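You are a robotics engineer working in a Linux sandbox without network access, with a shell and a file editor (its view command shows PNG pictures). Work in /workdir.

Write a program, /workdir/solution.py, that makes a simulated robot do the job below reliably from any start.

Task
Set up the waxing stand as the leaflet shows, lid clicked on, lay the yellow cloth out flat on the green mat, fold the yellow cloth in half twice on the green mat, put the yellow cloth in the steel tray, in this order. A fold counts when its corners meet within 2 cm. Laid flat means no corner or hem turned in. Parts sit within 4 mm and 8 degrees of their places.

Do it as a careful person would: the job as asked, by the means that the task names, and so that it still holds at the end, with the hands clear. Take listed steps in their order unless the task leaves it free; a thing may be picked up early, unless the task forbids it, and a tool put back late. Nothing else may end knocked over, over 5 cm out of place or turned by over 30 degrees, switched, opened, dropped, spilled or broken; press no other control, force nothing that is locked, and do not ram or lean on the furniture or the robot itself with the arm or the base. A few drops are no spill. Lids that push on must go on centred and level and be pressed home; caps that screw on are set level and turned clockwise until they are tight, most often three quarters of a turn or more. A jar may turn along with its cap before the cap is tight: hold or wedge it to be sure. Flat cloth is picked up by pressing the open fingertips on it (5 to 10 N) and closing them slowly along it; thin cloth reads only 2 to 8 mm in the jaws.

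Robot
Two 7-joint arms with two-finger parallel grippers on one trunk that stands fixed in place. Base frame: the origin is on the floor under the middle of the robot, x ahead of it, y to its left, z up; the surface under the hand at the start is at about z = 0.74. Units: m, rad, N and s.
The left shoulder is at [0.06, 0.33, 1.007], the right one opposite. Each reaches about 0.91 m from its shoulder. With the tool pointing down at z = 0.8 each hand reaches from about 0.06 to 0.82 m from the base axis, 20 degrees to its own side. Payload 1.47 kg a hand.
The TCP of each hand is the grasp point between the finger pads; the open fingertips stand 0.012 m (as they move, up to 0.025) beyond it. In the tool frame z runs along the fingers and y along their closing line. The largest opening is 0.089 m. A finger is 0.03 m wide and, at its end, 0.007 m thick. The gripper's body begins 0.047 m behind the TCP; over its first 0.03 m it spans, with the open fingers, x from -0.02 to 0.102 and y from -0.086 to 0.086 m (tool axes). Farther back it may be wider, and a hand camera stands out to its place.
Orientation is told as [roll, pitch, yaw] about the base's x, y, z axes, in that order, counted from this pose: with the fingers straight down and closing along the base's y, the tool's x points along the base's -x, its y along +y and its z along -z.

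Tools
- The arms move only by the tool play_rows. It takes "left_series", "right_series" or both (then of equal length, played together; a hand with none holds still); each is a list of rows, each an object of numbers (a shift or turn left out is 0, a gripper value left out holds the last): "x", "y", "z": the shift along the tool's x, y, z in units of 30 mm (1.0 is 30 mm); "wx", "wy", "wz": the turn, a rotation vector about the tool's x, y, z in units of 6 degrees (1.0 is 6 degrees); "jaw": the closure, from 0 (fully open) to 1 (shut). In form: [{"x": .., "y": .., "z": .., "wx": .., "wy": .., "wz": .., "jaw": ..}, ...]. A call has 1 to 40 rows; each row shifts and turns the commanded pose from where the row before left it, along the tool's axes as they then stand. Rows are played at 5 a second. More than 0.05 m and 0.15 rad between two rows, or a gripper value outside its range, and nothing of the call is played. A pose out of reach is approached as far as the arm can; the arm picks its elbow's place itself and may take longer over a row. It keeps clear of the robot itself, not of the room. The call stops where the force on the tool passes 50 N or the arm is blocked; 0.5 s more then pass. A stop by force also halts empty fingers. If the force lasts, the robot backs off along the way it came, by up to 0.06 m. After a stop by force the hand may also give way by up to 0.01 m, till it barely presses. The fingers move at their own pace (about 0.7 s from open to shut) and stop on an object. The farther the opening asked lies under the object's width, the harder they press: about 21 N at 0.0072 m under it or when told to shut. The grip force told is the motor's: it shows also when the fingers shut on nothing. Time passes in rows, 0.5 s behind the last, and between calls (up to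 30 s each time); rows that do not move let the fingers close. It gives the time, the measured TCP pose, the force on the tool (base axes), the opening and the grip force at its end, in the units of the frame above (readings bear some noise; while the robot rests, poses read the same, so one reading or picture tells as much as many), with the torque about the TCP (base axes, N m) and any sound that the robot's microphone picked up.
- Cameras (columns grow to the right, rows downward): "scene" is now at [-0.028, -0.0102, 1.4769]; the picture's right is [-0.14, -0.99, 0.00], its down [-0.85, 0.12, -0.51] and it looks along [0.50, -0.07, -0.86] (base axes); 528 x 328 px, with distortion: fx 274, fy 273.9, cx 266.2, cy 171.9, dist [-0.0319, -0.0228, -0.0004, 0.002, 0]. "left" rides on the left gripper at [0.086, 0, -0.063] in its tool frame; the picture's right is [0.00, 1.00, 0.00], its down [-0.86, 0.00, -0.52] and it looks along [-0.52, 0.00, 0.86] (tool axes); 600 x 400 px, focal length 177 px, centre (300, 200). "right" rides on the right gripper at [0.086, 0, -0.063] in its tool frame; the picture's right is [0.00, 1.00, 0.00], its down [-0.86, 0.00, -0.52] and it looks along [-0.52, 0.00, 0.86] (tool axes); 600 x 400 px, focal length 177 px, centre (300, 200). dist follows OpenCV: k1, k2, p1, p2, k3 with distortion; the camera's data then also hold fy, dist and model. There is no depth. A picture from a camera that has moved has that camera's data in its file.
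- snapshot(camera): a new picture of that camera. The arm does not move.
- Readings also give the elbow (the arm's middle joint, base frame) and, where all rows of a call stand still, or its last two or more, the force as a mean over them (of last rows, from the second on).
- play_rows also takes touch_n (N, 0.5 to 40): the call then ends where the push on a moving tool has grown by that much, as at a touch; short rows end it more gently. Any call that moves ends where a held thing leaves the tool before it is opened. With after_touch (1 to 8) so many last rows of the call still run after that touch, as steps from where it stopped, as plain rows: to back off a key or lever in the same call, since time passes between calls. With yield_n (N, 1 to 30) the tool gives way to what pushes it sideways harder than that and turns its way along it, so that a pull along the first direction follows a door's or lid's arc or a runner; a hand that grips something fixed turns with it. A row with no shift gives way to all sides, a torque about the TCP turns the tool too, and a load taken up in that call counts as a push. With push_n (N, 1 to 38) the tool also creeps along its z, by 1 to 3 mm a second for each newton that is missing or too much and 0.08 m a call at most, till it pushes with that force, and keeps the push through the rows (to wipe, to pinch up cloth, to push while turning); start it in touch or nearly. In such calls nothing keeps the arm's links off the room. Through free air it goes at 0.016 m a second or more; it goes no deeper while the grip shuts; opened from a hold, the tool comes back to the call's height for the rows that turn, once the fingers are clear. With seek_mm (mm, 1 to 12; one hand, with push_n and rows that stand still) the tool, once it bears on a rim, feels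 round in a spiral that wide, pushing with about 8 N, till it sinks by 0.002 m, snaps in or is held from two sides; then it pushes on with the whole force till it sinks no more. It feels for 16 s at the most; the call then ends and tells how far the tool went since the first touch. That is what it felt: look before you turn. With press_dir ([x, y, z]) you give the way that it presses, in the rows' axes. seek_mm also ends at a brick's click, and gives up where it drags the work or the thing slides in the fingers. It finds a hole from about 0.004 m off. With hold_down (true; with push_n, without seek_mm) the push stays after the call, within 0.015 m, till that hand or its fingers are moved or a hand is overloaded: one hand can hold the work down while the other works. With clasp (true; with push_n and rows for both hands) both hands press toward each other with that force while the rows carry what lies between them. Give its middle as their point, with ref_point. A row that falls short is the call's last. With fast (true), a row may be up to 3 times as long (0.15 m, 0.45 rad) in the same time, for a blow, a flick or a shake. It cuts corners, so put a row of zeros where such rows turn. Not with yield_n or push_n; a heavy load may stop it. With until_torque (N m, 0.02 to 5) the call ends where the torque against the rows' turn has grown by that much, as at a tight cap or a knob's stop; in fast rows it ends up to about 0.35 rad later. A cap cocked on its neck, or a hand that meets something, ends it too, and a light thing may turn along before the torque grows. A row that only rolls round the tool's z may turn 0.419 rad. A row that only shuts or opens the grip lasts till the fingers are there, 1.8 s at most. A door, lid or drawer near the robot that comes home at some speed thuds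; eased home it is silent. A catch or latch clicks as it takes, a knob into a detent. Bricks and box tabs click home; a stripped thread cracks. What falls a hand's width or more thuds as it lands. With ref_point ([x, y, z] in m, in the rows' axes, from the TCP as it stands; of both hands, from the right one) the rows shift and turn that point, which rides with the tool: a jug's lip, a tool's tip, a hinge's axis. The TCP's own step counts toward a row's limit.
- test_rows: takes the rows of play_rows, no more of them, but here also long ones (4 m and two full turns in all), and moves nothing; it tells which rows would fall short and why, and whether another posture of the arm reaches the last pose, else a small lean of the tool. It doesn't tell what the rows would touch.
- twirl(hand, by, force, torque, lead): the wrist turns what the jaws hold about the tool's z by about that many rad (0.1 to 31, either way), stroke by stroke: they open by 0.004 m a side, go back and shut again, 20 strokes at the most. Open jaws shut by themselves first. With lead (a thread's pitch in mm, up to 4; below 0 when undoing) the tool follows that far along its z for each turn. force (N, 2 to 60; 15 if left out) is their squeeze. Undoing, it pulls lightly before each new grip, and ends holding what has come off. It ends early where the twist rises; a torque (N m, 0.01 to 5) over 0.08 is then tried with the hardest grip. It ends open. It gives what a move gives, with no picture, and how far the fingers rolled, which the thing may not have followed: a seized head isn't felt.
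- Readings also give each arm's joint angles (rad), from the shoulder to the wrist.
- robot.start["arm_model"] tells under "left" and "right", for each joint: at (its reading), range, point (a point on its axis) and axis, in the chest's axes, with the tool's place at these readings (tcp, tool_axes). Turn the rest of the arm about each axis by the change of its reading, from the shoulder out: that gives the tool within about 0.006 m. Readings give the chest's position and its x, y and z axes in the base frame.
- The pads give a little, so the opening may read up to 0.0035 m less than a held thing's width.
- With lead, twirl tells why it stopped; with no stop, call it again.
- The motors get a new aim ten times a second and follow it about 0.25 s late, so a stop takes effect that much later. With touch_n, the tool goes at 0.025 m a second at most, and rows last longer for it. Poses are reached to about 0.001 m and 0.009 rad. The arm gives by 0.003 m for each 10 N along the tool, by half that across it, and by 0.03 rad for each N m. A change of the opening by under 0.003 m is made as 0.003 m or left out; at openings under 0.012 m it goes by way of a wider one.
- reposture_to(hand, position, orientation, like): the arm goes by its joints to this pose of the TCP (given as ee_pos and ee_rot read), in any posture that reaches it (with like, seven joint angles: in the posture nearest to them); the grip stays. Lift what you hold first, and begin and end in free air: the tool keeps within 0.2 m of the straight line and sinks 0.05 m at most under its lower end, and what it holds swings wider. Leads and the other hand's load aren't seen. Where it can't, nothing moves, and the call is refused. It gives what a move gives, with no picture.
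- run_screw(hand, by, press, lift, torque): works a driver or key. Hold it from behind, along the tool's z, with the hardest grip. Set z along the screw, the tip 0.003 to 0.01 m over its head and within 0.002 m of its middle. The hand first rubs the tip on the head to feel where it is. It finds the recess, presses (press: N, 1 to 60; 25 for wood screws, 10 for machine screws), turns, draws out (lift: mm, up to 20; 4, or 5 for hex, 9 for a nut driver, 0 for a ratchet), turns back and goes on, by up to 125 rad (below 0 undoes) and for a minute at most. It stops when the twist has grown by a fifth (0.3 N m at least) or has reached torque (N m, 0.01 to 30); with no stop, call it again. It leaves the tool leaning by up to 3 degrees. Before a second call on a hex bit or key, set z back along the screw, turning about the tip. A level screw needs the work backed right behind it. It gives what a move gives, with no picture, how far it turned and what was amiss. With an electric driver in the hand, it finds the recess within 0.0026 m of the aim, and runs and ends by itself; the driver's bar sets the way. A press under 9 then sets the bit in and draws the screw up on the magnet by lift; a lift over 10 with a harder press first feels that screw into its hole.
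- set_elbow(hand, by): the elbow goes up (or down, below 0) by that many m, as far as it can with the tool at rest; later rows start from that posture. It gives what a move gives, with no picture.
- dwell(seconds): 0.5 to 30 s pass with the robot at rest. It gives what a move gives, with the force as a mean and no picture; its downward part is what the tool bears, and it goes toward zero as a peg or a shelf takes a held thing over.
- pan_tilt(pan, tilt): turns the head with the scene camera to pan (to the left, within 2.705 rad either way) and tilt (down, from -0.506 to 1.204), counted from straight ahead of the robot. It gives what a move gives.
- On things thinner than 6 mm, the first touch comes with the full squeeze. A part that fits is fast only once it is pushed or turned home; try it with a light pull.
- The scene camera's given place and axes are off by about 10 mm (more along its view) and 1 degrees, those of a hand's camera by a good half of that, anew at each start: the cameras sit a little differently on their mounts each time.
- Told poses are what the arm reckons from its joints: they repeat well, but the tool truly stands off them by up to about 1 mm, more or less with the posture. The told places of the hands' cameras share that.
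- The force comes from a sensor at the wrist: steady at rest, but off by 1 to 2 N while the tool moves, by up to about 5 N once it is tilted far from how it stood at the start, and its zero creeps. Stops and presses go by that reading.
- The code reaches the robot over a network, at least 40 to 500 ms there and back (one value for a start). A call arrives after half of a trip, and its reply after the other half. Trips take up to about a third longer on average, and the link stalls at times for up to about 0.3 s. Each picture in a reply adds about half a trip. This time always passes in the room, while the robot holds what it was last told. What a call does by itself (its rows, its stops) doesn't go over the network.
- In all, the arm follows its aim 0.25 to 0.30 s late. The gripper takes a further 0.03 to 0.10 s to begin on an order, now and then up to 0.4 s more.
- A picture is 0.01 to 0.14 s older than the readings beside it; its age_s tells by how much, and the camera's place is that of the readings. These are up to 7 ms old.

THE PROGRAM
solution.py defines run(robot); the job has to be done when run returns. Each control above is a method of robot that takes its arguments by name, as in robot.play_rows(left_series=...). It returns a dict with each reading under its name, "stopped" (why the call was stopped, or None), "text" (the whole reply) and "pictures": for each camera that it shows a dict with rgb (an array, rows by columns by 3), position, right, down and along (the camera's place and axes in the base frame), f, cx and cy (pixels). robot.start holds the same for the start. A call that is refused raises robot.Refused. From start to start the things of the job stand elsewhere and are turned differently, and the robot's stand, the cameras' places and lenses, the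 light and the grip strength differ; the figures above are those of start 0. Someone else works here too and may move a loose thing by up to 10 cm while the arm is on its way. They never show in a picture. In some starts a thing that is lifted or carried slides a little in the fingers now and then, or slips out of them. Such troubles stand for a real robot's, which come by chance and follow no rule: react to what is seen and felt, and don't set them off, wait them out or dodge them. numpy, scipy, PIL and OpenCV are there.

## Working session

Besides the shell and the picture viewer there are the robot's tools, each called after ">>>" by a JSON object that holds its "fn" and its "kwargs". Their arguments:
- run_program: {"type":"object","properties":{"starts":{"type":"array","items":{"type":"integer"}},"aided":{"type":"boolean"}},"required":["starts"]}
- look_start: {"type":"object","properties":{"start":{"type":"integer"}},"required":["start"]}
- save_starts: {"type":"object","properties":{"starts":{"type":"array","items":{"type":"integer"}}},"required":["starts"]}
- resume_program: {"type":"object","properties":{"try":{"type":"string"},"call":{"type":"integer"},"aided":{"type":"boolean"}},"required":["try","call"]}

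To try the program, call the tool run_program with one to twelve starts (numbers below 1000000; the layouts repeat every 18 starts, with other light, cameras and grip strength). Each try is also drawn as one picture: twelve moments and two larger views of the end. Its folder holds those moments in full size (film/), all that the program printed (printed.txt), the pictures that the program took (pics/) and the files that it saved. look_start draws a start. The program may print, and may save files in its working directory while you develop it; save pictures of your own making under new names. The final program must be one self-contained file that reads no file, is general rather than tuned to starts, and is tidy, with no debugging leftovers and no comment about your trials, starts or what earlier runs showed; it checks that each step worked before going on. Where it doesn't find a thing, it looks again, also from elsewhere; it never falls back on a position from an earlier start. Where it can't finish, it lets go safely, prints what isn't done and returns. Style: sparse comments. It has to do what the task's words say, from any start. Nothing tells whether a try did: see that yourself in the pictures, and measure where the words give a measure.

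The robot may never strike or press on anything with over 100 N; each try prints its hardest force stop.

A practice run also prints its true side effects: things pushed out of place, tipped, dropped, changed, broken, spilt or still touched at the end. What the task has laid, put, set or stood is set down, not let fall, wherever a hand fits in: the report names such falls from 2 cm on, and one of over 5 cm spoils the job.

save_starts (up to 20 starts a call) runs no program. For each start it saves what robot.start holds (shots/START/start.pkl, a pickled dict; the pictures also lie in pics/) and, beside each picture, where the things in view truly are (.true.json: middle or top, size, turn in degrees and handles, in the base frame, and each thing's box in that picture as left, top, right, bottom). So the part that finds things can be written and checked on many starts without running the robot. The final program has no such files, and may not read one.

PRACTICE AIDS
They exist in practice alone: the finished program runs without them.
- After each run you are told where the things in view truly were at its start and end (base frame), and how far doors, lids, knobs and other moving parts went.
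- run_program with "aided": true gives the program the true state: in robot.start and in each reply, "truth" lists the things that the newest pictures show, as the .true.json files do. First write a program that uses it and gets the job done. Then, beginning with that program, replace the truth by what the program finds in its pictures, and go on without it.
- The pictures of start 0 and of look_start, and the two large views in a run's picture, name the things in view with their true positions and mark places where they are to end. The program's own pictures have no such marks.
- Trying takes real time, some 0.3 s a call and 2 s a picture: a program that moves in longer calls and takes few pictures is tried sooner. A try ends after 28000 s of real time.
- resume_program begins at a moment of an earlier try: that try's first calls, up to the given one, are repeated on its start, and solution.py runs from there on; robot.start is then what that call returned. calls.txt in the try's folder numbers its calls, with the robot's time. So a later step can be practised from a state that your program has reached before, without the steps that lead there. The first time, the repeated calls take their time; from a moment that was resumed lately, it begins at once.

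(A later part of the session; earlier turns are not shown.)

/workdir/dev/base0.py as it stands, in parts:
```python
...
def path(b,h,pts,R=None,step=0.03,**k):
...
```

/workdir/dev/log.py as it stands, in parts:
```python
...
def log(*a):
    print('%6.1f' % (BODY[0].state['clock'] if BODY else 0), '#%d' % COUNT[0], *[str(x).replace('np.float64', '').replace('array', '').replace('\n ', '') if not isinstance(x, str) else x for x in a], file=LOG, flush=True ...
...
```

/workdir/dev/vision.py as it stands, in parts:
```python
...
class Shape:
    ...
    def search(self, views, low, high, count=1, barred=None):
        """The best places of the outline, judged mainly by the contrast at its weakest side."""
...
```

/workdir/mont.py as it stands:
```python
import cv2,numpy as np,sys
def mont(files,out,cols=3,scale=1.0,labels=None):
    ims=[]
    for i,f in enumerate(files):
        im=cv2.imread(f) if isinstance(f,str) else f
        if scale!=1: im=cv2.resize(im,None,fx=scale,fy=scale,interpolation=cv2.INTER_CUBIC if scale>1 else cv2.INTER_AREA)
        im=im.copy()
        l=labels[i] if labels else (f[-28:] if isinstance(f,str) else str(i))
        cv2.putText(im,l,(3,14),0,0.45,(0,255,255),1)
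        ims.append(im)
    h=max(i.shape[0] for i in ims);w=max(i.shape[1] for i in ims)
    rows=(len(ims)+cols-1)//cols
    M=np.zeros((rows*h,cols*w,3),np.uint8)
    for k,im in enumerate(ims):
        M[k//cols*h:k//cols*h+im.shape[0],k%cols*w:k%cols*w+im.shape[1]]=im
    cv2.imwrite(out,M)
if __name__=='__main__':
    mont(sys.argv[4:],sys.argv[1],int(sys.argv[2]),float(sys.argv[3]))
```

View /workdir/v/a.png

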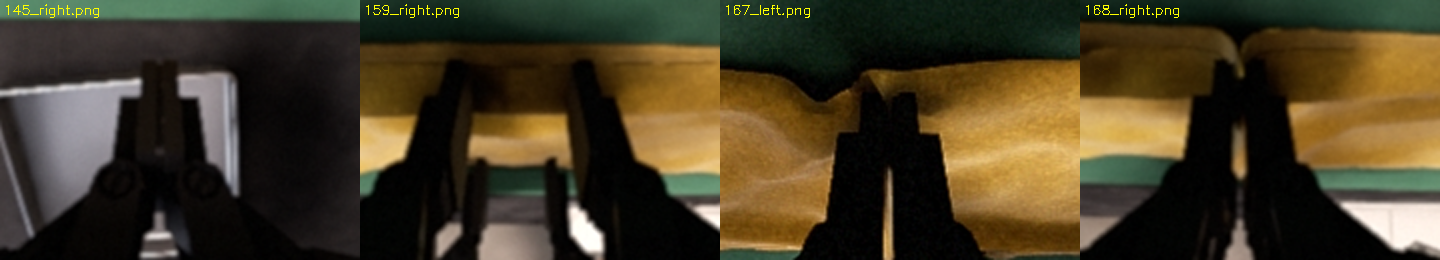

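```bash
cd /workdir && grep -l "taken" runs/*/log.txt | sed 's/_start.*//' | sort | uniq -c | tr '\n' ' '; echo; grep -h -c "TRUE taken" runs/*/log.txt | awk '{s+=$1} END {print s, "takes"}'; grep -B3 -A1 "LOST" runs/*/log.txt | grep -v "check\|elbow" | cut -c6-230 | head -70; echo; python3 - <<'E'
import glob,re
for f in sorted(glob.glob('runs/*/log.txt')):
    last=None
    for l in open(f):
        m=re.search(r'TRUE (taken|carried) (.*) rel tcp \[(.*?)\].*tilt (\S+)',l)
        if m:
            v=[float(x) for x in m.group(3).split()]
            if m.group(1)=='taken': last=v
            elif last and abs(v[2]-last[2])>2 or float(m.group(4))>2: print(f[5:-8],m.group(2),last,v,m.group(4))
E
```

```text
      1 runs/032       4 runs/033       6 runs/034       2 runs/035      12 runs/112 
154 takes
034_start38/log.txt- 179.5 #89 grip 0.0159 [-0.2  0.   0.6]
034_start38/log.txt- 179.5 #90    TRUE taken first rest rel tcp [  0.8   1.5 -15.5] rel seat [187.6  -3.9] z [0.74, 0.794] tilt 0 yaw 69
034_start38/log.txt- 183.8 #92    >> play_rows ['stopped in row 11 (left hand): the held thing left the tool; the commanded pose is now the measured one']
034_start38/log.txt: 183.8 #93    TRUE LOST first rest rel tcp [  39.4   -1.6 -100.6] rel seat [89.6 -2.9] z [0.74, 0.794] tilt 0 yaw 31

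112_start119/log.txt- 157.7 #93    TRUE taken first rest rel tcp [  0.9   1.3 -15.3] rel seat [242.1  -6.8] z [0.74, 0.794] tilt 0 yaw 39
112_start119/log.txt- 161.4 #95    >> play_rows ['stopped in row 10 (left hand): the held thing left the tool; the commanded pose is now the measured one']
112_start119/log.txt: 161.4 #96    TRUE LOST first rest rel tcp [   4.5  -19.3 -126.4] rel seat [ 88.1 -21.8] z [0.74, 0.756] tilt 90 yaw -80

112_start121/log.txt- 182.9 #108    TRUE taken first rest rel tcp [  1.5  -1.7 -15.3] rel seat [204.8   2.3] z [0.74, 0.794] tilt 0 yaw -74
112_start121/log.txt- 186.4 #110    >> play_rows ['heard: thud', 'stopped in row 9 (left hand): the held thing left the tool; the commanded pose is now the measured one']
112_start121/log.txt: 186.4 #111    TRUE LOST first rest rel tcp [  29.6   -2.  -107.7] rel seat [148.8   0.3] z [0.74, 0.794] tilt 0 yaw 77

033_start0 second rest [0.9, 0.1, -14.3] [58.5, 21.5, -91.0] 0
034_start12 billet [-0.4, -0.3, -13.7] [0.5, 0.0, -18.0] 1
034_start17 billet [0.1, -0.7, -14.7] [-0.7, -0.7, -20.3] 0
112_start108 dauber [0.8, 0.2, -32.6] [0.3, 0.1, -36.7] 0
112_start112 dauber [-0.8, 0.3, -33.0] [-1.0, 0.4, -35.4] 0
112_start112 second rest [-0.4, -0.6, -15.2] [-1.8, -0.1, -19.3] 0
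112_start117 billet [0.7, 1.8, -15.4] [-0.1, -1.6, -20.3] 1
112_start118 billet [-0.7, 0.1, -14.9] [-0.2, -0.9, -19.6] 0
112_start119 lid [0.3, 0.7, -16.5] [0.8, 0.4, -14.0] 0
112_start121 dauber [0.8, 0.4, -32.5] [1.0, -0.4, -38.2] 0
112_start123 pot [-1.0, 0.2, -20.8] [-1.1, 0.5, -26.1] 0
112_start123 first rest [-1.2, 0.7, -14.4] [-0.5, 1.0, -30.9] 2
112_start123 second rest [-0.2, 0.7, -14.8] [3.8, 1.0, -39.0] 12
```

```bash
cd /workdir && ls runs/112_start121 runs/112_start119; cat runs/112_start121/printed.txt | head -5; grep -h "seek\|touch " runs/112_*/log.txt | awk '{ $1="";$2=""; print }' | sort | awk '/seek/ {print; next} {v=$NF; if (v>0.003||v<-0.003) print}' | cut -c1-140; grep -n "LOST" -A12 runs/112_start119/log.txt | cut -c1-170 | head -30; grep -h "seen " runs/112_*/log.txt | awk '{ $1="";$2=""; print }' | grep "dauber\|billet" | tr '\n' ';'
```

```text
runs/112_start119:
calls.txt
film
film.png
log.txt
pics
printed.txt
solution.py

runs/112_start121:
calls.txt
film
film.png
log.txt
pics
printed.txt
sil_01.png
sil_02.png
sil_03.png
sil_04.png
sil_05.png
sil_06.png
sil_07.png
sil_08.png
sil_09.png
sil_10.png
sil_11.png
sil_12.png
sil_13.png
sil_14.png
sil_15.png
sil_16.png
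sil_17.png
sil_18.png
sil_19.png
sil_20.png
sil_21.png
sil_22.png
sil_23.png
sil_24.png
sil_25.png
site.pkl
solution.py
  seek first rest [-0.0005 0.0003 0.0006] [0. 0.6 1. ]
  seek first rest [0.0012 0.0002 0.0159] [-10.7 -0.8 13.2]
  seek lid [ 0.0005 -0.0001 0.0005] [ 0.4 -3.4 0.9]
  seek lid [-0.0025 0.0037 0.0028] [ 0.7 -7.8 9.9]
  seek lid [0.002 0.0016 0.0004] [-0.3 -0.1 -0.5]
  seek pot [-0. 0.0027 0.0007] [-5.8 -9.9 10.5]
  seek second rest [ 0.0031 -0.0033 0.0342] [-1.7 1. 0.3]
  seek second rest [-0.0011 -0.0006 -0.0002] [-0.5 -0.3 0.6]
  seek second rest [0.0012 0.0002 0.0048] [-0.4 0.7 0.7]
  touch billet 0.0054
  touch billet 0.006
  touch dauber -0.0049
  touch dauber 0.0037
  touch dauber 0.0052
  touch first rest 0.0117
  touch first rest 0.0166
  touch lid 0.007
  touch lid 0.0071
  touch lid 0.0076
  touch lid 0.0078
  touch pot 0.0068
  touch pot 0.0158
  touch second rest 0.0119
  touch second rest 0.017
  touch second rest 0.0313
25: 161.4 #96    TRUE LOST first rest rel tcp [   4.5  -19.3 -126.4] rel seat [ 88.1 -21.8] z [0.74, 0.756] tilt 90 yaw -80
26- 186.4 #108 check first rest [ 0.0003  0.0006 -0.0013] lean [-0. -0.] w 0.016
27- 192.7 #112    TRUE taken first rest rel tcp [ -0.3   1.2 -15. ] rel seat [167.1  12.2] z [0.74, 0.794] tilt 0 yaw 59
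28- 199.2 #115    TRUE carried first rest rel tcp [  0.4   1.  -14.5] rel seat [0.1 1.2] z [0.78, 0.834] tilt 0 yaw 0
29- 203.6 #117 touch first rest 0.0004
30- 208.8 #121 seen first rest [ 0.0001  0.0001 -3.1481]
31- 208.8 #121    TRUE set first rest rel tcp [  87.3   -0.4 -116.7] rel seat [1.1 0.2] z [0.748, 0.802] tilt 0 yaw 0
32- 267.2 #145 CRASH Traceback (most recent call last):
33-  File "solution.py", line 1829, in run
34-    try: f(robot)
35-         ~^^^^^^^
36-  File "solution.py", line 1873, in run
37-    st.set_up(); site.park('left')
  seen dauber [ 0.0005 -0.001 -4.7482];  seen billet [ 0.0003 -0.0021 -3.1453];  seen dauber [ 0. 0.0011 -4.7025];  seen billet [ 0.0015 0.0012 -3.1418];  seen dauber [-0.0003 0.0009 -4.7086];  seen billet [-0.0002 0.0005 -3.1438];  seen dauber [ 0.0003 0.0036 -4.7141];  seen dauber False;  seen dauber [ 0.0007 -0.0016 -4.7345];  seen billet [ 0.0015 -0.0019 -3.1422];  seen dauber [ 0.0004 -0.0001 -4.6985];  seen billet [-0. 0. -3.1412];  seen dauber [ 0.0004 -0.0001 -4.7281];  seen billet [ 0.0005 -0.0039 -3.1424];  seen billet [ 0.0006 -0.0007 -3.1486];  seen dauber [-0.0007 -0.0009 -4.7066];  seen billet [-0.0007 -0.0026 -3.1392];  seen billet [-0.0009 -0.0013 -3.1447];  seen dauber [ 0.0009 0.0008 -4.7135];  seen dauber [ 0.001 0.0005 -4.6903];  seen billet [ 0.0002 0.0018 -3.1409];  seen dauber [ 0.0001 0.0002 -4.7368];  seen dauber [ 0.0011 0.0015 -4.7093];  seen billet [ 0.0014 0.0009 -3.1415];
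```

```bash
cd /workdir && python3 - <<'E'
import sys; sys.path.insert(0,'.')
import cv2,glob,numpy as np
from mont import mont
ims=[]
for s in (119,123):
    fs=sorted(glob.glob(f'runs/112_start{s}/pics/*left.png'))
    ims+= [cv2.imread(f) for f in fs[-6:-3]]
mont(ims,'v/a.png',3,0.85,['119']*3+['123']*3)
E
```

```text
(no output)
```

View /workdir/v/a.png

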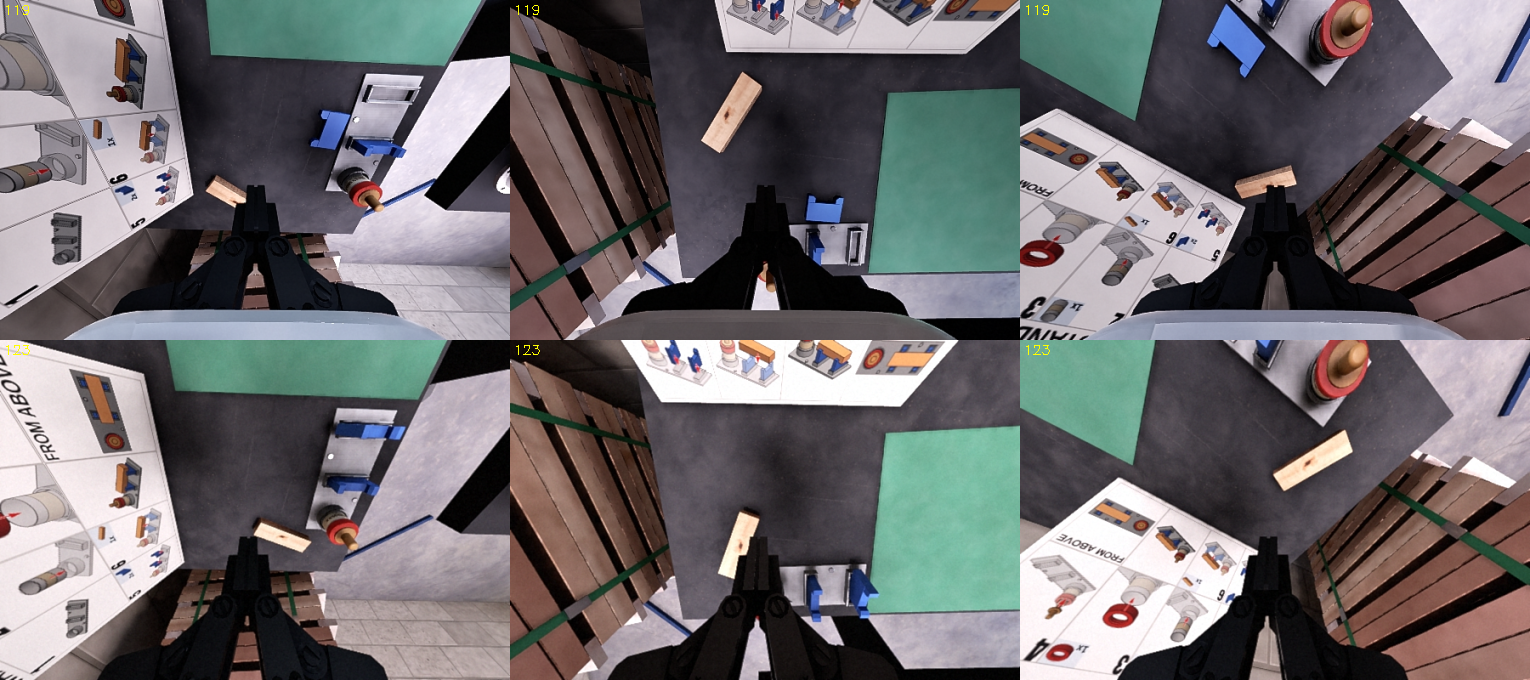

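```bash
cd /workdir; wc -l dev/*.py; cat dev/motion.py
```

```text
    77 dev/base0.py
    21 dev/cal29.py
     6 dev/cam.py
   883 dev/cloth.py
   452 dev/cloth_v1.py
   736 dev/cloth_v10.py
   785 dev/cloth_v11.py
   791 dev/cloth_v12.py
   808 dev/cloth_v13.py
   765 dev/cloth_v14.py
   785 dev/cloth_v15.py
   521 dev/cloth_v2.py
   548 dev/cloth_v3.py
   553 dev/cloth_v4.py
   637 dev/cloth_v5.py
   656 dev/cloth_v6.py
   686 dev/cloth_v7.py
   731 dev/cloth_v8.py
   709 dev/cloth_v9.py
   121 dev/dbg.py
    13 dev/lay.py
   111 dev/log.py
   234 dev/motion.py
    16 dev/off.py
    10 dev/run_all.py
     7 dev/run_cloth.py
    24 dev/run_exp.py
    10 dev/run_flat.py
    74 dev/run_pass.py
    23 dev/run_spread.py
     7 dev/run_stand.py
    20 dev/run_tail.py
     6 dev/run_var.py
     6 dev/run_x.py
   192 dev/site.py
   314 dev/stand.py
    17 dev/sum.py
    38 dev/t_cal.py
    21 dev/t_over.py
    22 dev/t_parts.py
    17 dev/t_tray.py
   232 dev/vision.py
 12685 total
import copy

import numpy as np
import cv2
from scipy import ndimage
from scipy.optimize import least_squares
from scipy.spatial.transform import Rotation

HANDS = ('left', 'right')
SIDE = {'left': 1, 'right': -1}
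SHOULDER = {h: np.array([0.06, 0.33 * s, 1.007]) for h, s in SIDE.items()}
FINGERS_DOWN = np.diag([-1.0, 1.0, -1.0])
OPENING = 0.089
ARM_SPAN = 0.63
UP = np.array([0.0, 0.0, 1.0])


class Trouble(Exception):
    """The job can't go on."""


class Mishap(Trouble):
    """A step went wrong, but may be tried again."""


def rotvec(v):
    return Rotation.from_rotvec(v).as_matrix()


def heading(a):
    return np.array([np.cos(a), np.sin(a)])


def bearing(v):
    return float(np.arctan2(v[1], v[0]))


def wrap(a, period=2 * np.pi):
    return (a + period / 2) % period - period / 2


def unit(v):
    return np.asarray(v, float) / max(np.linalg.norm(v), 1e-9)


def at(xy, z):
    return np.array([xy[0], xy[1], z], float)


def jaw_for(width):
    return float(np.clip(1 - width / OPENING, 0, 1))


def fingertip(width):
    """How far the fingertips stand beyond the TCP."""
    return 0.012 + 0.013 * np.sqrt(max(0.0, 1 - (width / OPENING) ** 2))


def hand_boxes(width):
    """The gripper as boxes in the tool frame, each by two opposite corners; the first six are in its camera's view."""
    pad, tip = width / 2, fingertip(width)
    half = np.array([[(-0.015, pad, tip - 0.04), (0.015, pad + 0.008, tip)],
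                     [(-0.016, pad, tip - 0.065), (0.016, pad + 0.021, tip - 0.038)],
                     [(-0.02, pad * 0.8, -0.06), (0.02, 0.052 + 0.4 * width, tip - 0.056)]])
    rest = [[(-0.04, -0.056, -0.3), (0.04, 0.056, -0.045)], [(0.03, -0.025, -0.1), (0.115, 0.025, -0.052)],
            [(-0.06, -0.03, -0.12), (0, 0.03, -0.075)]]
    return np.sort(np.concatenate([half, half * [1, -1, 1], rest]), axis=1)


def box_corners(box):
    return np.array(np.meshgrid(*box.T)).reshape(3, -1).T


def hand_points(pose, width):
    """Points along the edges of the gripper's boxes."""
    points = []
    for box in hand_boxes(width):
        corners = box_corners(box)
        for i, j in zip(*np.nonzero(np.triu((corners[:, None] != corners).sum(-1) == 1))):
            points += list(np.linspace(corners[i], corners[j], 2 + int(np.linalg.norm(corners[i] - corners[j]) / 0.03)))
    return np.unique(points, axis=0) @ pose.R.T + pose.p


def clearance(pose, width, points):
    """The least distance of the gripper from a cloud of points."""
    local = ((points - pose.p) @ pose.R)[:, None]
    boxes = hand_boxes(width)
    outside = np.maximum(boxes[:, 0] - local, local - boxes[:, 1])
    return float(np.min(np.linalg.norm(np.maximum(outside, 0), axis=-1) + np.minimum(outside.max(-1), 0)))


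class Pose:
    """Place of the TCP, yaw (not wrapped) and lean: the way the fingers point off the plumb line, in rad."""

    def __init__(self, p, yaw, lean=(0.0, 0.0)):
        self.p, self.yaw, self.lean = np.array(p, float), float(yaw), np.array(lean, float)

    @property
    def R(self):
        return rotvec([self.lean[1], -self.lean[0], 0]) @ rotvec([0, 0, self.yaw]) @ FINGERS_DOWN

    @staticmethod
    def of(p, R, near):
        z = R[:, 2]
        lean = unit(z[:2]) * np.arccos(np.clip(-z[2], -1, 1))
        flat = rotvec([-lean[1], lean[0], 0]) @ R @ FINGERS_DOWN
        return Pose(p, near + wrap(bearing(flat[:2, 0]) - near), lean)

    def shifted(self, d):
        return Pose(self.p + d, self.yaw, self.lean)

    def raised(self, z):
        return Pose(at(self.p, z), self.yaw, self.lean)

    def toward(self, other, t):
        return Pose(self.p + t * (other.p - self.p), self.yaw + t * (other.yaw - self.yaw),
                    self.lean + t * (other.lean - self.lean))


def azimuth(hand, p):
    return bearing(np.asarray(p)[:2] - SHOULDER[hand][:2])


def stretch(hand, pose):
    """Distance from shoulder to wrist that the pose takes."""
    z = pose.R[:, 2]
    a = pose.p - 0.247 * z - SHOULDER[hand]
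    along = a @ z
    return float(np.hypot(along, np.linalg.norm(a - along * z) - 0.076))


def wrist_room(hand, p, yaw):
    """How far the last joint stays from its ends, in rad."""
    return np.pi - 0.09 - abs(SIDE[hand] * (yaw - azimuth(hand, p)) - np.pi)


def reaching(hand, p, yaw, way=None, most=0.9):
    """The pose at p that leans no more than the reach needs."""
    way = heading(azimuth(hand, p)) if way is None else way
    for lean in np.arange(0, most + 0.01, 0.02):
        pose = Pose(p, yaw, lean * way)
        if stretch(hand, pose) <= ARM_SPAN:
            break
    return pose


class Body:
    """Moves the arms and keeps the newest readings."""

    def __init__(self, robot):
        self.robot = robot
        self.state = dict(robot.start)
        self.aim = {h: self.pose(h) for h in HANDS}
        self.snaps = 0

    def call(self, name, **args):
        try:
            reply = getattr(self.robot, name)(**args)
        except self.robot.Refused as refusal:
            raise Mishap(f'{name} was refused: {refusal}') from refusal
        self.state.update({k: v for k, v in reply.items() if k != 'pictures'})
        self.snaps += any(line.startswith('heard') and ('snap' in line or 'click' in line)
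                          for line in reply['text'].splitlines())
        return reply

    def pose(self, hand):
        p = np.array(self.state[hand + '_ee_pos'])
        R = Rotation.from_euler('xyz', self.state[hand + '_ee_rot']).as_matrix() @ FINGERS_DOWN
        near = azimuth(hand, p) + SIDE[hand] * (self.state[hand + '_joint angles'][6] + np.pi)
        return Pose.of(p, R, near)

    def width(self, hand):
        return self.state[hand + '_gripper_width']

    def force(self, hand):
        return np.array(self.state[hand + '_force'])

    def load(self, hand):
        return np.array([self.state[hand + '_force'], self.state[hand + '_torque']])

    @staticmethod
    def rows_through(poses):
        rows = []
        for a, b in zip(poses, poses[1:]):
            shift = a.R.T @ (b.p - a.p) / 0.03
            turn = Rotation.from_matrix(a.R.T @ b.R).as_rotvec() / np.radians(6)
            rows.append(dict(zip(('x', 'y', 'z', 'wx', 'wy', 'wz'), map(float, (*shift, *turn)))))
        return rows

    def steps(self, routes, step):
        tracks = {h: [self.aim[h]] for h in routes}
        for leg in zip(*routes.values()):
            legs = {h: (tracks[h][-1], b) for h, b in zip(routes, leg)}
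            n = max(max(np.linalg.norm(b.p - a.p) / step,
                        np.hypot(b.yaw - a.yaw, np.linalg.norm(b.lean - a.lean)) / 0.135)
                    for a, b in legs.values())
            n = max(1, int(np.ceil(n - 1e-6)))
            for h, (a, b) in legs.items():
                tracks[h] += [a.toward(b, (i + 1) / n) for i in range(n)]
        return tracks

    def follow(self, routes, step=0.045, jaw=None, rest=0, **options):
        """Takes the hands through their lists of poses; tells whether they got to the end."""
        tracks = self.steps(routes, step)
        for track in tracks.values():
            track += [track[-1]] * rest
        count = len(next(iter(tracks.values()))) - 1
        for i in range(0, count, 40):
            series = {}
            for h, track in tracks.items():
                rows = series[h + '_series'] = self.rows_through(track[i:i + 41])
                closure = jaw.get(h) if isinstance(jaw, dict) else jaw
                if closure is not None:
                    rows[0]['jaw'] = float(closure)
            reply = self.call('play_rows', **series, **options)
            arrived = not reply['stopped']
            for h, track in tracks.items():
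                goal, now = track[min(i + 40, count)], self.pose(h)
                near = np.linalg.norm(now.p - goal.p) < 0.004 and np.linalg.norm(now.R - goal.R) < 0.06
                self.aim[h] = goal if near and not reply['stopped'] else now
                arrived = arrived and near
            if not arrived:
                return False
        return True

    def go(self, hand, *poses, **options):
        return self.follow({hand: poses}, **options)

    def grip(self, hands, closures, **options):
        rows = [{'jaw': float(c)} for c in closures]
        reply = self.call('play_rows', **{h + '_series': rows for h in hands}, **options)
        if 'push_n' in options:
            self.aim.update({h: self.pose(h) for h in hands})
        return reply
```

```bash
cd /workdir; cat dev/stand.py
```

```text
PLATE_TOP = 0.748
RING, SLOTS = -0.085, (0.005, 0.095)


class Part:
    """A part of the stand. Each grip is the turn of the hand against the part, the width and a cost."""

    def __init__(self, name, shape, height, grips, finger_floor, seat, foot, entry):
        self.name, self.shape, self.height, self.grips = name, shape, height, grips
        self.finger_floor, self.seat, self.foot, self.entry = finger_floor, seat, foot, entry
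        self.seated = shape.lifted(foot - TABLE)

    def cloud(self, place, foot=TABLE):
        top = min(self.height, self.shape.points[:, 2].max() - TABLE + 0.003)
        return np.r_[prism(self.shape.outline, place, foot, foot + top),
                     prism(circle(0.009, 8), place, foot + top, foot + self.height)]


def all_round(width):
    return [(turn, width, 0) for turn in np.arange(24) * np.pi / 12]


REST = Shape(rectangle(0.016, 0.07), 0.788, 'blue', 0.2, solid_from=0.743)
REST.points[:, 2] = np.interp(np.abs(REST.points[:, 1]), [0.0215, 0.022, 0.027], [0.78, 0.789, 0.794])
REST_GRIPS = [(np.pi / 2, 0.016, 0), (-np.pi / 2, 0.016, 0), (0, 0.07, 1.5), (np.pi, 0.07, 1.5)]
POT = Part('pot', Shape(circle(0.0237), 0.798, 'red', 0.25, rim=True), 0.058, all_round(0.05), 0.026,
           RING, PLATE_TOP, 0.03)
LID = Part('lid', Shape(circle(0.028), 0.756, 'red', 0.3, solid_from=0.742), 0.016, all_round(0.056), 0.0025,
           RING, 0.798, 0.02)
DAUBER = Part('dauber', Shape(circle(0.0205), 0.78, 'orange', 0.15), 0.074, all_round(0.018), 0.045, RING, 0.774, 0.05)
RESTS = [Part(name, REST, 0.054, REST_GRIPS, 0.017, slot, PLATE_TOP, 0.024)
         for name, slot in zip(('first rest', 'second rest'), SLOTS)]
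BILLET = Part('billet', Shape(rectangle(0.14, 0.04), 0.764, 'bright', 0.4, cell=0.003), 0.024,
              [(0, 0.04, 0), (np.pi, 0.04, 0)], 0.003, np.mean(SLOTS), 0.788, 0.024)
BILLET.seated = Shape(BILLET.shape.outline, 0.812, 'warm', 0.04, cell=0.003)
PARTS = [POT, LID, DAUBER, *RESTS, BILLET]


class Stand:
    """Sets up the waxing stand with the left hand."""
    hand = 'left'

    def __init__(self, site):
        self.site, self.body = site, site.body
        self.plate = None
        self.loose = {}
        self.pot_offset = np.zeros(3)
        self.left = list(PARTS)

    def overview(self, attempt=0):
        site = self.site
        spots = ([(0.12, 0.22, 1.6, 0), (0.12, 0.42, 3.1, 0.35), (-0.03, 0.38, 0.6, 0)],
                 [(0.1, 0.05, 1.0, 0), (0.18, 0.3, 3.1, 0.45), (0.05, 0.5, 4.6, 0)])[attempt % 2]
        return [site.look_from(self.hand, at(site.mat[:2] + (x, y), TABLE + 0.31), yaw, np.array([lean, 0]), jaw=1)
                for x, y, yaw, lean in spots]

    def area(self):
        return self.site.mat[:2] + [-0.2, -0.15], self.site.mat[:2] + [0.36, 0.7]

    def find_parts(self, views):
        self.loose.clear()
        for shape in dict.fromkeys(part.shape for part in reversed(self.left)):
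            parts = [part for part in self.left if part.shape is shape]
            for part, place in zip(parts, shape.search(views, *self.area(), len(parts), self.taken_up)):
                self.note(part, shape.fit(views, place, (3, 2))[0])

    def taken_up(self, xy):
        """Where no further part can be standing."""
        taken = self.site.behind_leaflet(xy)
        for place, half in [(self.plate, (0.125, 0.05))] + [
                (self.loose[p.name], p.shape.outline.max(0) + 0.005) for p in self.left if p.name in self.loose]:
            taken |= np.all(np.abs(turned(xy - place[:2], -place[2])) < half, -1)
        return taken

    def note(self, part, place):
        self.loose[part.name] = place
        self.site.obstacles[part.name] = part.cloud(place)

    def find_plate(self, views):
        site = self.site
        for place in PLATE.search(views, *self.area()):
            views = [site.look_from(self.hand, at(placed([[along, 0.0]], place)[0], TABLE + 0.21), place[2] + np.pi / 2)
                     for along in (-0.06, 0.06)]
            place, share = PLATE.fit(views, place)
            if share > 0.5:
                self.plate = min((place + [0, 0, turn] for turn in (0, np.pi)), key=lambda p: -self.slot_marks(views, p))
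                site.obstacles['plate'] = np.r_[
                    prism(circle(0.032), self.seat(RING), PLATE_TOP, 0.77),
                    np.concatenate([prism(rectangle(0.028, 0.084), self.seat(s), PLATE_TOP, 0.762) for s in SLOTS])]
                return True
        return False

    @staticmethod
    def slot_marks(views, place):
        """How much straight edge there is where the outer slot would be with the plate lying this way round."""
        across = np.arange(-0.018, 0.0181, 0.001) + SLOTS[1]
        grid = np.stack(np.meshgrid(across, np.linspace(-0.03, 0.03, 25), [0.758]), -1)[:, :, 0]
        total = 0
        for view in views:
            px = view.project(placed(grid, place))
            if view.shows(px).all():
                total += np.abs(np.median(np.diff(sample(view.tone('bright'), px), axis=1), axis=0)).sum()
        return total

    def seat(self, along):
        return np.r_[placed([[along, 0.0]], self.plate)[0], self.plate[2]]

    def target(self, part):
        return self.seat(part.seat) + {LID: 1, DAUBER: 0.5}.get(part, 0) * self.pot_offset

    def survey(self, mat_views):
        site = self.site
        for attempt in range(3):
            views = self.overview(attempt)
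            site.calibrate(self.hand, mat_views + views)
            if site.leaflet is None:
                site.note_leaflet(views + mat_views[-1:])
            if self.plate is not None or self.find_plate(views):
                self.find_parts(views)
                if len(self.loose) == len(self.left):
                    return
        if self.plate is None:
            raise Trouble('the base plate is not to be seen')

    def inspect(self, shape, place, within):
        """Finds an outline from straight above, near the given place."""
        long = shape.radius > 0.05
        yaw = place[2] + np.pi / 2 if long else None
        if long and np.cos(yaw - azimuth(self.hand, place)) > 0:
            yaw += np.pi
        for _ in range(3):
            view = self.site.look_from(self.hand, at(place, shape.z + (0.2 if long else 0.16)), yaw, jaw=0)
            found = shape.near([view], place, within)
            if found is None or np.linalg.norm(found[:2] - place[:2]) < 0.008:
                break
            place = found
        return found

    def locate(self, part):
        for attempt in range(4):
            place = self.inspect(part.shape, self.loose[part.name], 0.02) if part.name in self.loose else None
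            if place is not None:
                self.note(part, place)
                return place
            self.find_parts(self.overview(attempt))
        raise Trouble(f'the {part.name} is not to be found')

    def holds(self, part, place, foot, turns, width, lean):
        """Poses of the hand that hold the part at this place."""
        depth, drop = min(0.012, part.height / 2), 0.015 * abs(np.sin(lean))
        for turn in turns:
            yaw = own_yaw(self.hand, place, place[2] + turn)
            pose = Pose(at(place, foot + part.finger_floor + depth * np.cos(lean) + drop), yaw, lean * heading(yaw))
            yield pose.shifted((depth - fingertip(width)) * pose.R[:, 2])

    def cost(self, pose, width, cloud, lift):
        cost = max(strain(self.hand, pose), strain(self.hand, pose.shifted(lift * UP)))
        if np.isfinite(cost):
            room = min(self.site.room(pose.shifted(z * UP), width, cloud) for z in (0, lift / 2))
            cost += 300 * max(0, 0.012 - room) + 50 * (room < 0.001)
        return cost + 0.15 * abs(pose.yaw - self.body.aim[self.hand].yaw)

    def plan(self, part, place, foot):
        """The best pair of poses for taking the part and for setting it in."""
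        cloud, seat = self.site.cloud(but=[part.name]), self.target(part)
        around = self.site.cloud(but=[part.name, 'plate'] + [p.name for p in PARTS if p.seat == part.seat])
        best = (np.inf,)
        for lean in sorted(np.arange(-0.9, 0.91, 0.075), key=abs):
            if 5 * abs(lean) > best[0]:
                break
            for width in {grip[1] for grip in part.grips}:
                turns, _, extra = zip(*(grip for grip in part.grips if grip[1] == width))
                gap = min(OPENING, width + 0.022)
                take = min((self.cost(p, gap, cloud, part.height), i, p)
                           for i, p in enumerate(self.holds(part, place, foot, turns, width, lean)))
                if take[0] < best[0]:
                    put = min((self.cost(p, width + 0.012, around, 0.04), i, p)
                              for i, p in enumerate(self.holds(part, seat, part.foot, turns, width, lean)))
                    best = min(best, (take[0] + put[0] + extra[0], width, gap, take[2], put[2]), key=lambda b: b[0])
        if not np.isfinite(best[0]):
            raise Trouble(f'the {part.name} is out of reach')
        return best[1:]

    def take(self, part, shape, place, foot):
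        """Grips the part if it is still at its place; gives its width and the poses here and at its seat."""
        body, site, hand = self.body, self.site, self.hand
        width, gap, take, put = self.plan(part, place, foot)
        above = take.shifted((part.height - part.finger_floor + 0.012) * UP)
        if not site.travel(hand, above, floor=0.85, jaw=jaw_for(gap), but=[part.name]):
            return None
        now = shape.near([site.look(hand)], place, 0.006)
        log('check', part.name, now is not None and (now - place).round(4), 'lean', take.lean.round(2), 'w', width)
        if now is None or np.linalg.norm(now[:2] - place[:2]) > 0.0045:
            return None
        if self.lower(take, 6, step=0.01) < 0.002:
            body.grip([hand], np.linspace(jaw_for(gap), jaw_for(width - 0.01), 5))
            body.grip([hand], [1])
            if self.holding(width):
                return width, take, put
            body.grip([hand], [jaw_for(gap)] * 3)
        body.go(hand, above)
        return None

    def lower(self, goal, force, step=0.004):
        """Goes down until the hand bears on something, twice to be sure; gives its height over the goal."""
        height = np.inf
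        for _ in range(4):
            arrived = self.body.go(self.hand, goal, step=step, rest=1, touch_n=force)
            before, height = height, self.body.pose(self.hand).p[2] - goal.p[2]
            if arrived or before - height < 0.002:
                break
        return height

    def holding(self, width):
        return abs(self.body.width(self.hand) - width + 0.001) < 0.004 and 'left the tool' not in str(self.body.state['stopped'])

    def carry(self, part, width, foot, put):
        site, here = self.site, self.body.aim[self.hand]
        cloud = site.cloud(but=['leaflet'])
        path = np.linspace(here.p[:2], put.p[:2], 20)
        near = np.linalg.norm(cloud[:, None, :2] - path, axis=-1).min(1) < part.shape.radius + 0.03
        floor = cloud[near, 2].max(initial=TABLE) + 0.018 + here.p[2] - foot
        self.body.go(self.hand, here.shifted(0.02 * UP), step=0.01)
        arrived = self.holding(width) and site.travel(self.hand, put.shifted((part.entry + 0.008) * UP), floor, step=0.03)
        return arrived and self.holding(width)

    def set_in(self, part, put):
        """Lowers the held part into its seat; tells whether it went in."""
        body, hand = self.body, self.hand
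        height = self.lower(put.shifted(-0.005 * UP), 4) - 0.005
        log('touch', part.name, round(height, 4))
        if height > (0.011 if part is BILLET else 0.007):
            body.grip([hand], [1] * 3, push_n=8, seek_mm=6, press_dir=[float(v) for v in -put.R[2]])
            height = body.pose(hand).p[2] - put.p[2]
            log('seek', part.name, (body.pose(hand).p - put.p).round(4), body.force(hand))
        return height < (0.016 if part in (POT, DAUBER) else 0.012)

    def press(self, snaps, most):
        """Presses down a millimetre at a time until the lid is heard to snap."""
        start = self.body.aim[self.hand]
        for depth in np.arange(0.001, 0.013, 0.001):
            if self.body.snaps > snaps or self.body.force(self.hand)[2] > most:
                break
            self.body.go(self.hand, start.shifted(-depth * UP), rest=1)

    def press_lid_home(self, place, snaps):
        pose = min((Pose(at(place, LID.seated.z + fingertip(0.036)), own_yaw(self.hand, place, yaw), lean)
                    for yaw in np.arange(12) * np.pi / 6 for lean in [(0, 0)]),
                   key=lambda p: self.cost(p, 0.036, self.site.cloud(but=['pot', 'lid']), 0.03))
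        self.site.travel(self.hand, pose.shifted(0.025 * UP), jaw=jaw_for(0.036), but=['pot', 'lid'])
        self.lower(pose.shifted(-0.003 * UP), 4)
        self.press(snaps, 30)
        self.body.go(self.hand, pose.shifted(0.03 * UP), step=0.015)

    def let_go(self, part, width):
        body, hand = self.body, self.hand
        if body.force(hand)[2] > 3:
            body.go(hand, body.pose(hand))
        body.grip([hand], [jaw_for(width + 0.012)] * 3)
        body.go(hand, body.aim[hand].shifted((part.height - part.finger_floor + 0.02) * UP), step=0.015)

    def put_back(self, part, width, take):
        body, hand = self.body, self.hand
        body.go(hand, body.aim[hand].shifted(0.02 * UP), step=0.01)
        self.site.travel(hand, take.shifted(0.02 * UP), floor=body.aim[hand].p[2] + 0.02, step=0.03)
        self.lower(take.shifted(-0.004 * UP), 4)
        self.let_go(part, width)

    def fit(self, part):
        body, site, hand = self.body, self.site, self.hand
        seat, snaps, misplaced = self.seat(part.seat), body.snaps, None
        for _ in range(7):
            shape, place, foot = misplaced or (part.shape, self.locate(part), TABLE)
            grip = self.take(part, shape, place, foot)
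            if grip is None:
                continue
            width, take, put = grip
            truth(self, part, 'taken')
            misplaced = None
            site.obstacles.pop(part.name, None)
            carried = self.carry(part, width, foot, put)
            truth(self, part, 'carried' if carried else 'LOST')
            if not (carried and self.set_in(part, put)):
                if self.holding(width):
                    self.put_back(part, width, take)
                continue
            if part is LID:
                self.press(snaps, 18)
            self.let_go(part, width)
            site.obstacles[part.name] = part.cloud(seat, part.foot)
            place = self.inspect(part.seated, seat, 0.008 if part is not BILLET else 0.02)
            log('seen', part.name, place is not None and (place - seat).round(4))
            truth(self, part, 'set')
            if place is None:
                self.loose.pop(part.name, None)
            elif part in (DAUBER, BILLET) and np.linalg.norm(place[:2] - self.target(part)[:2]) > 0.0024:
                misplaced = part.seated, place, part.foot
            else:
                for _ in range(2):
                    if part is LID and body.snaps == snaps:
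                        self.press_lid_home(place, snaps)
                if part is LID and body.snaps == snaps:
                    raise Trouble('the lid did not click on')
                if part in (POT, LID):
                    self.pot_offset = np.r_[place[:2] - seat[:2], 0]
                return
        raise Trouble(f'the {part.name} could not be set in')

    def set_up(self):
        while self.left:
            self.fit(self.left[0])
            self.loose.pop(self.left.pop(0).name, None)
```

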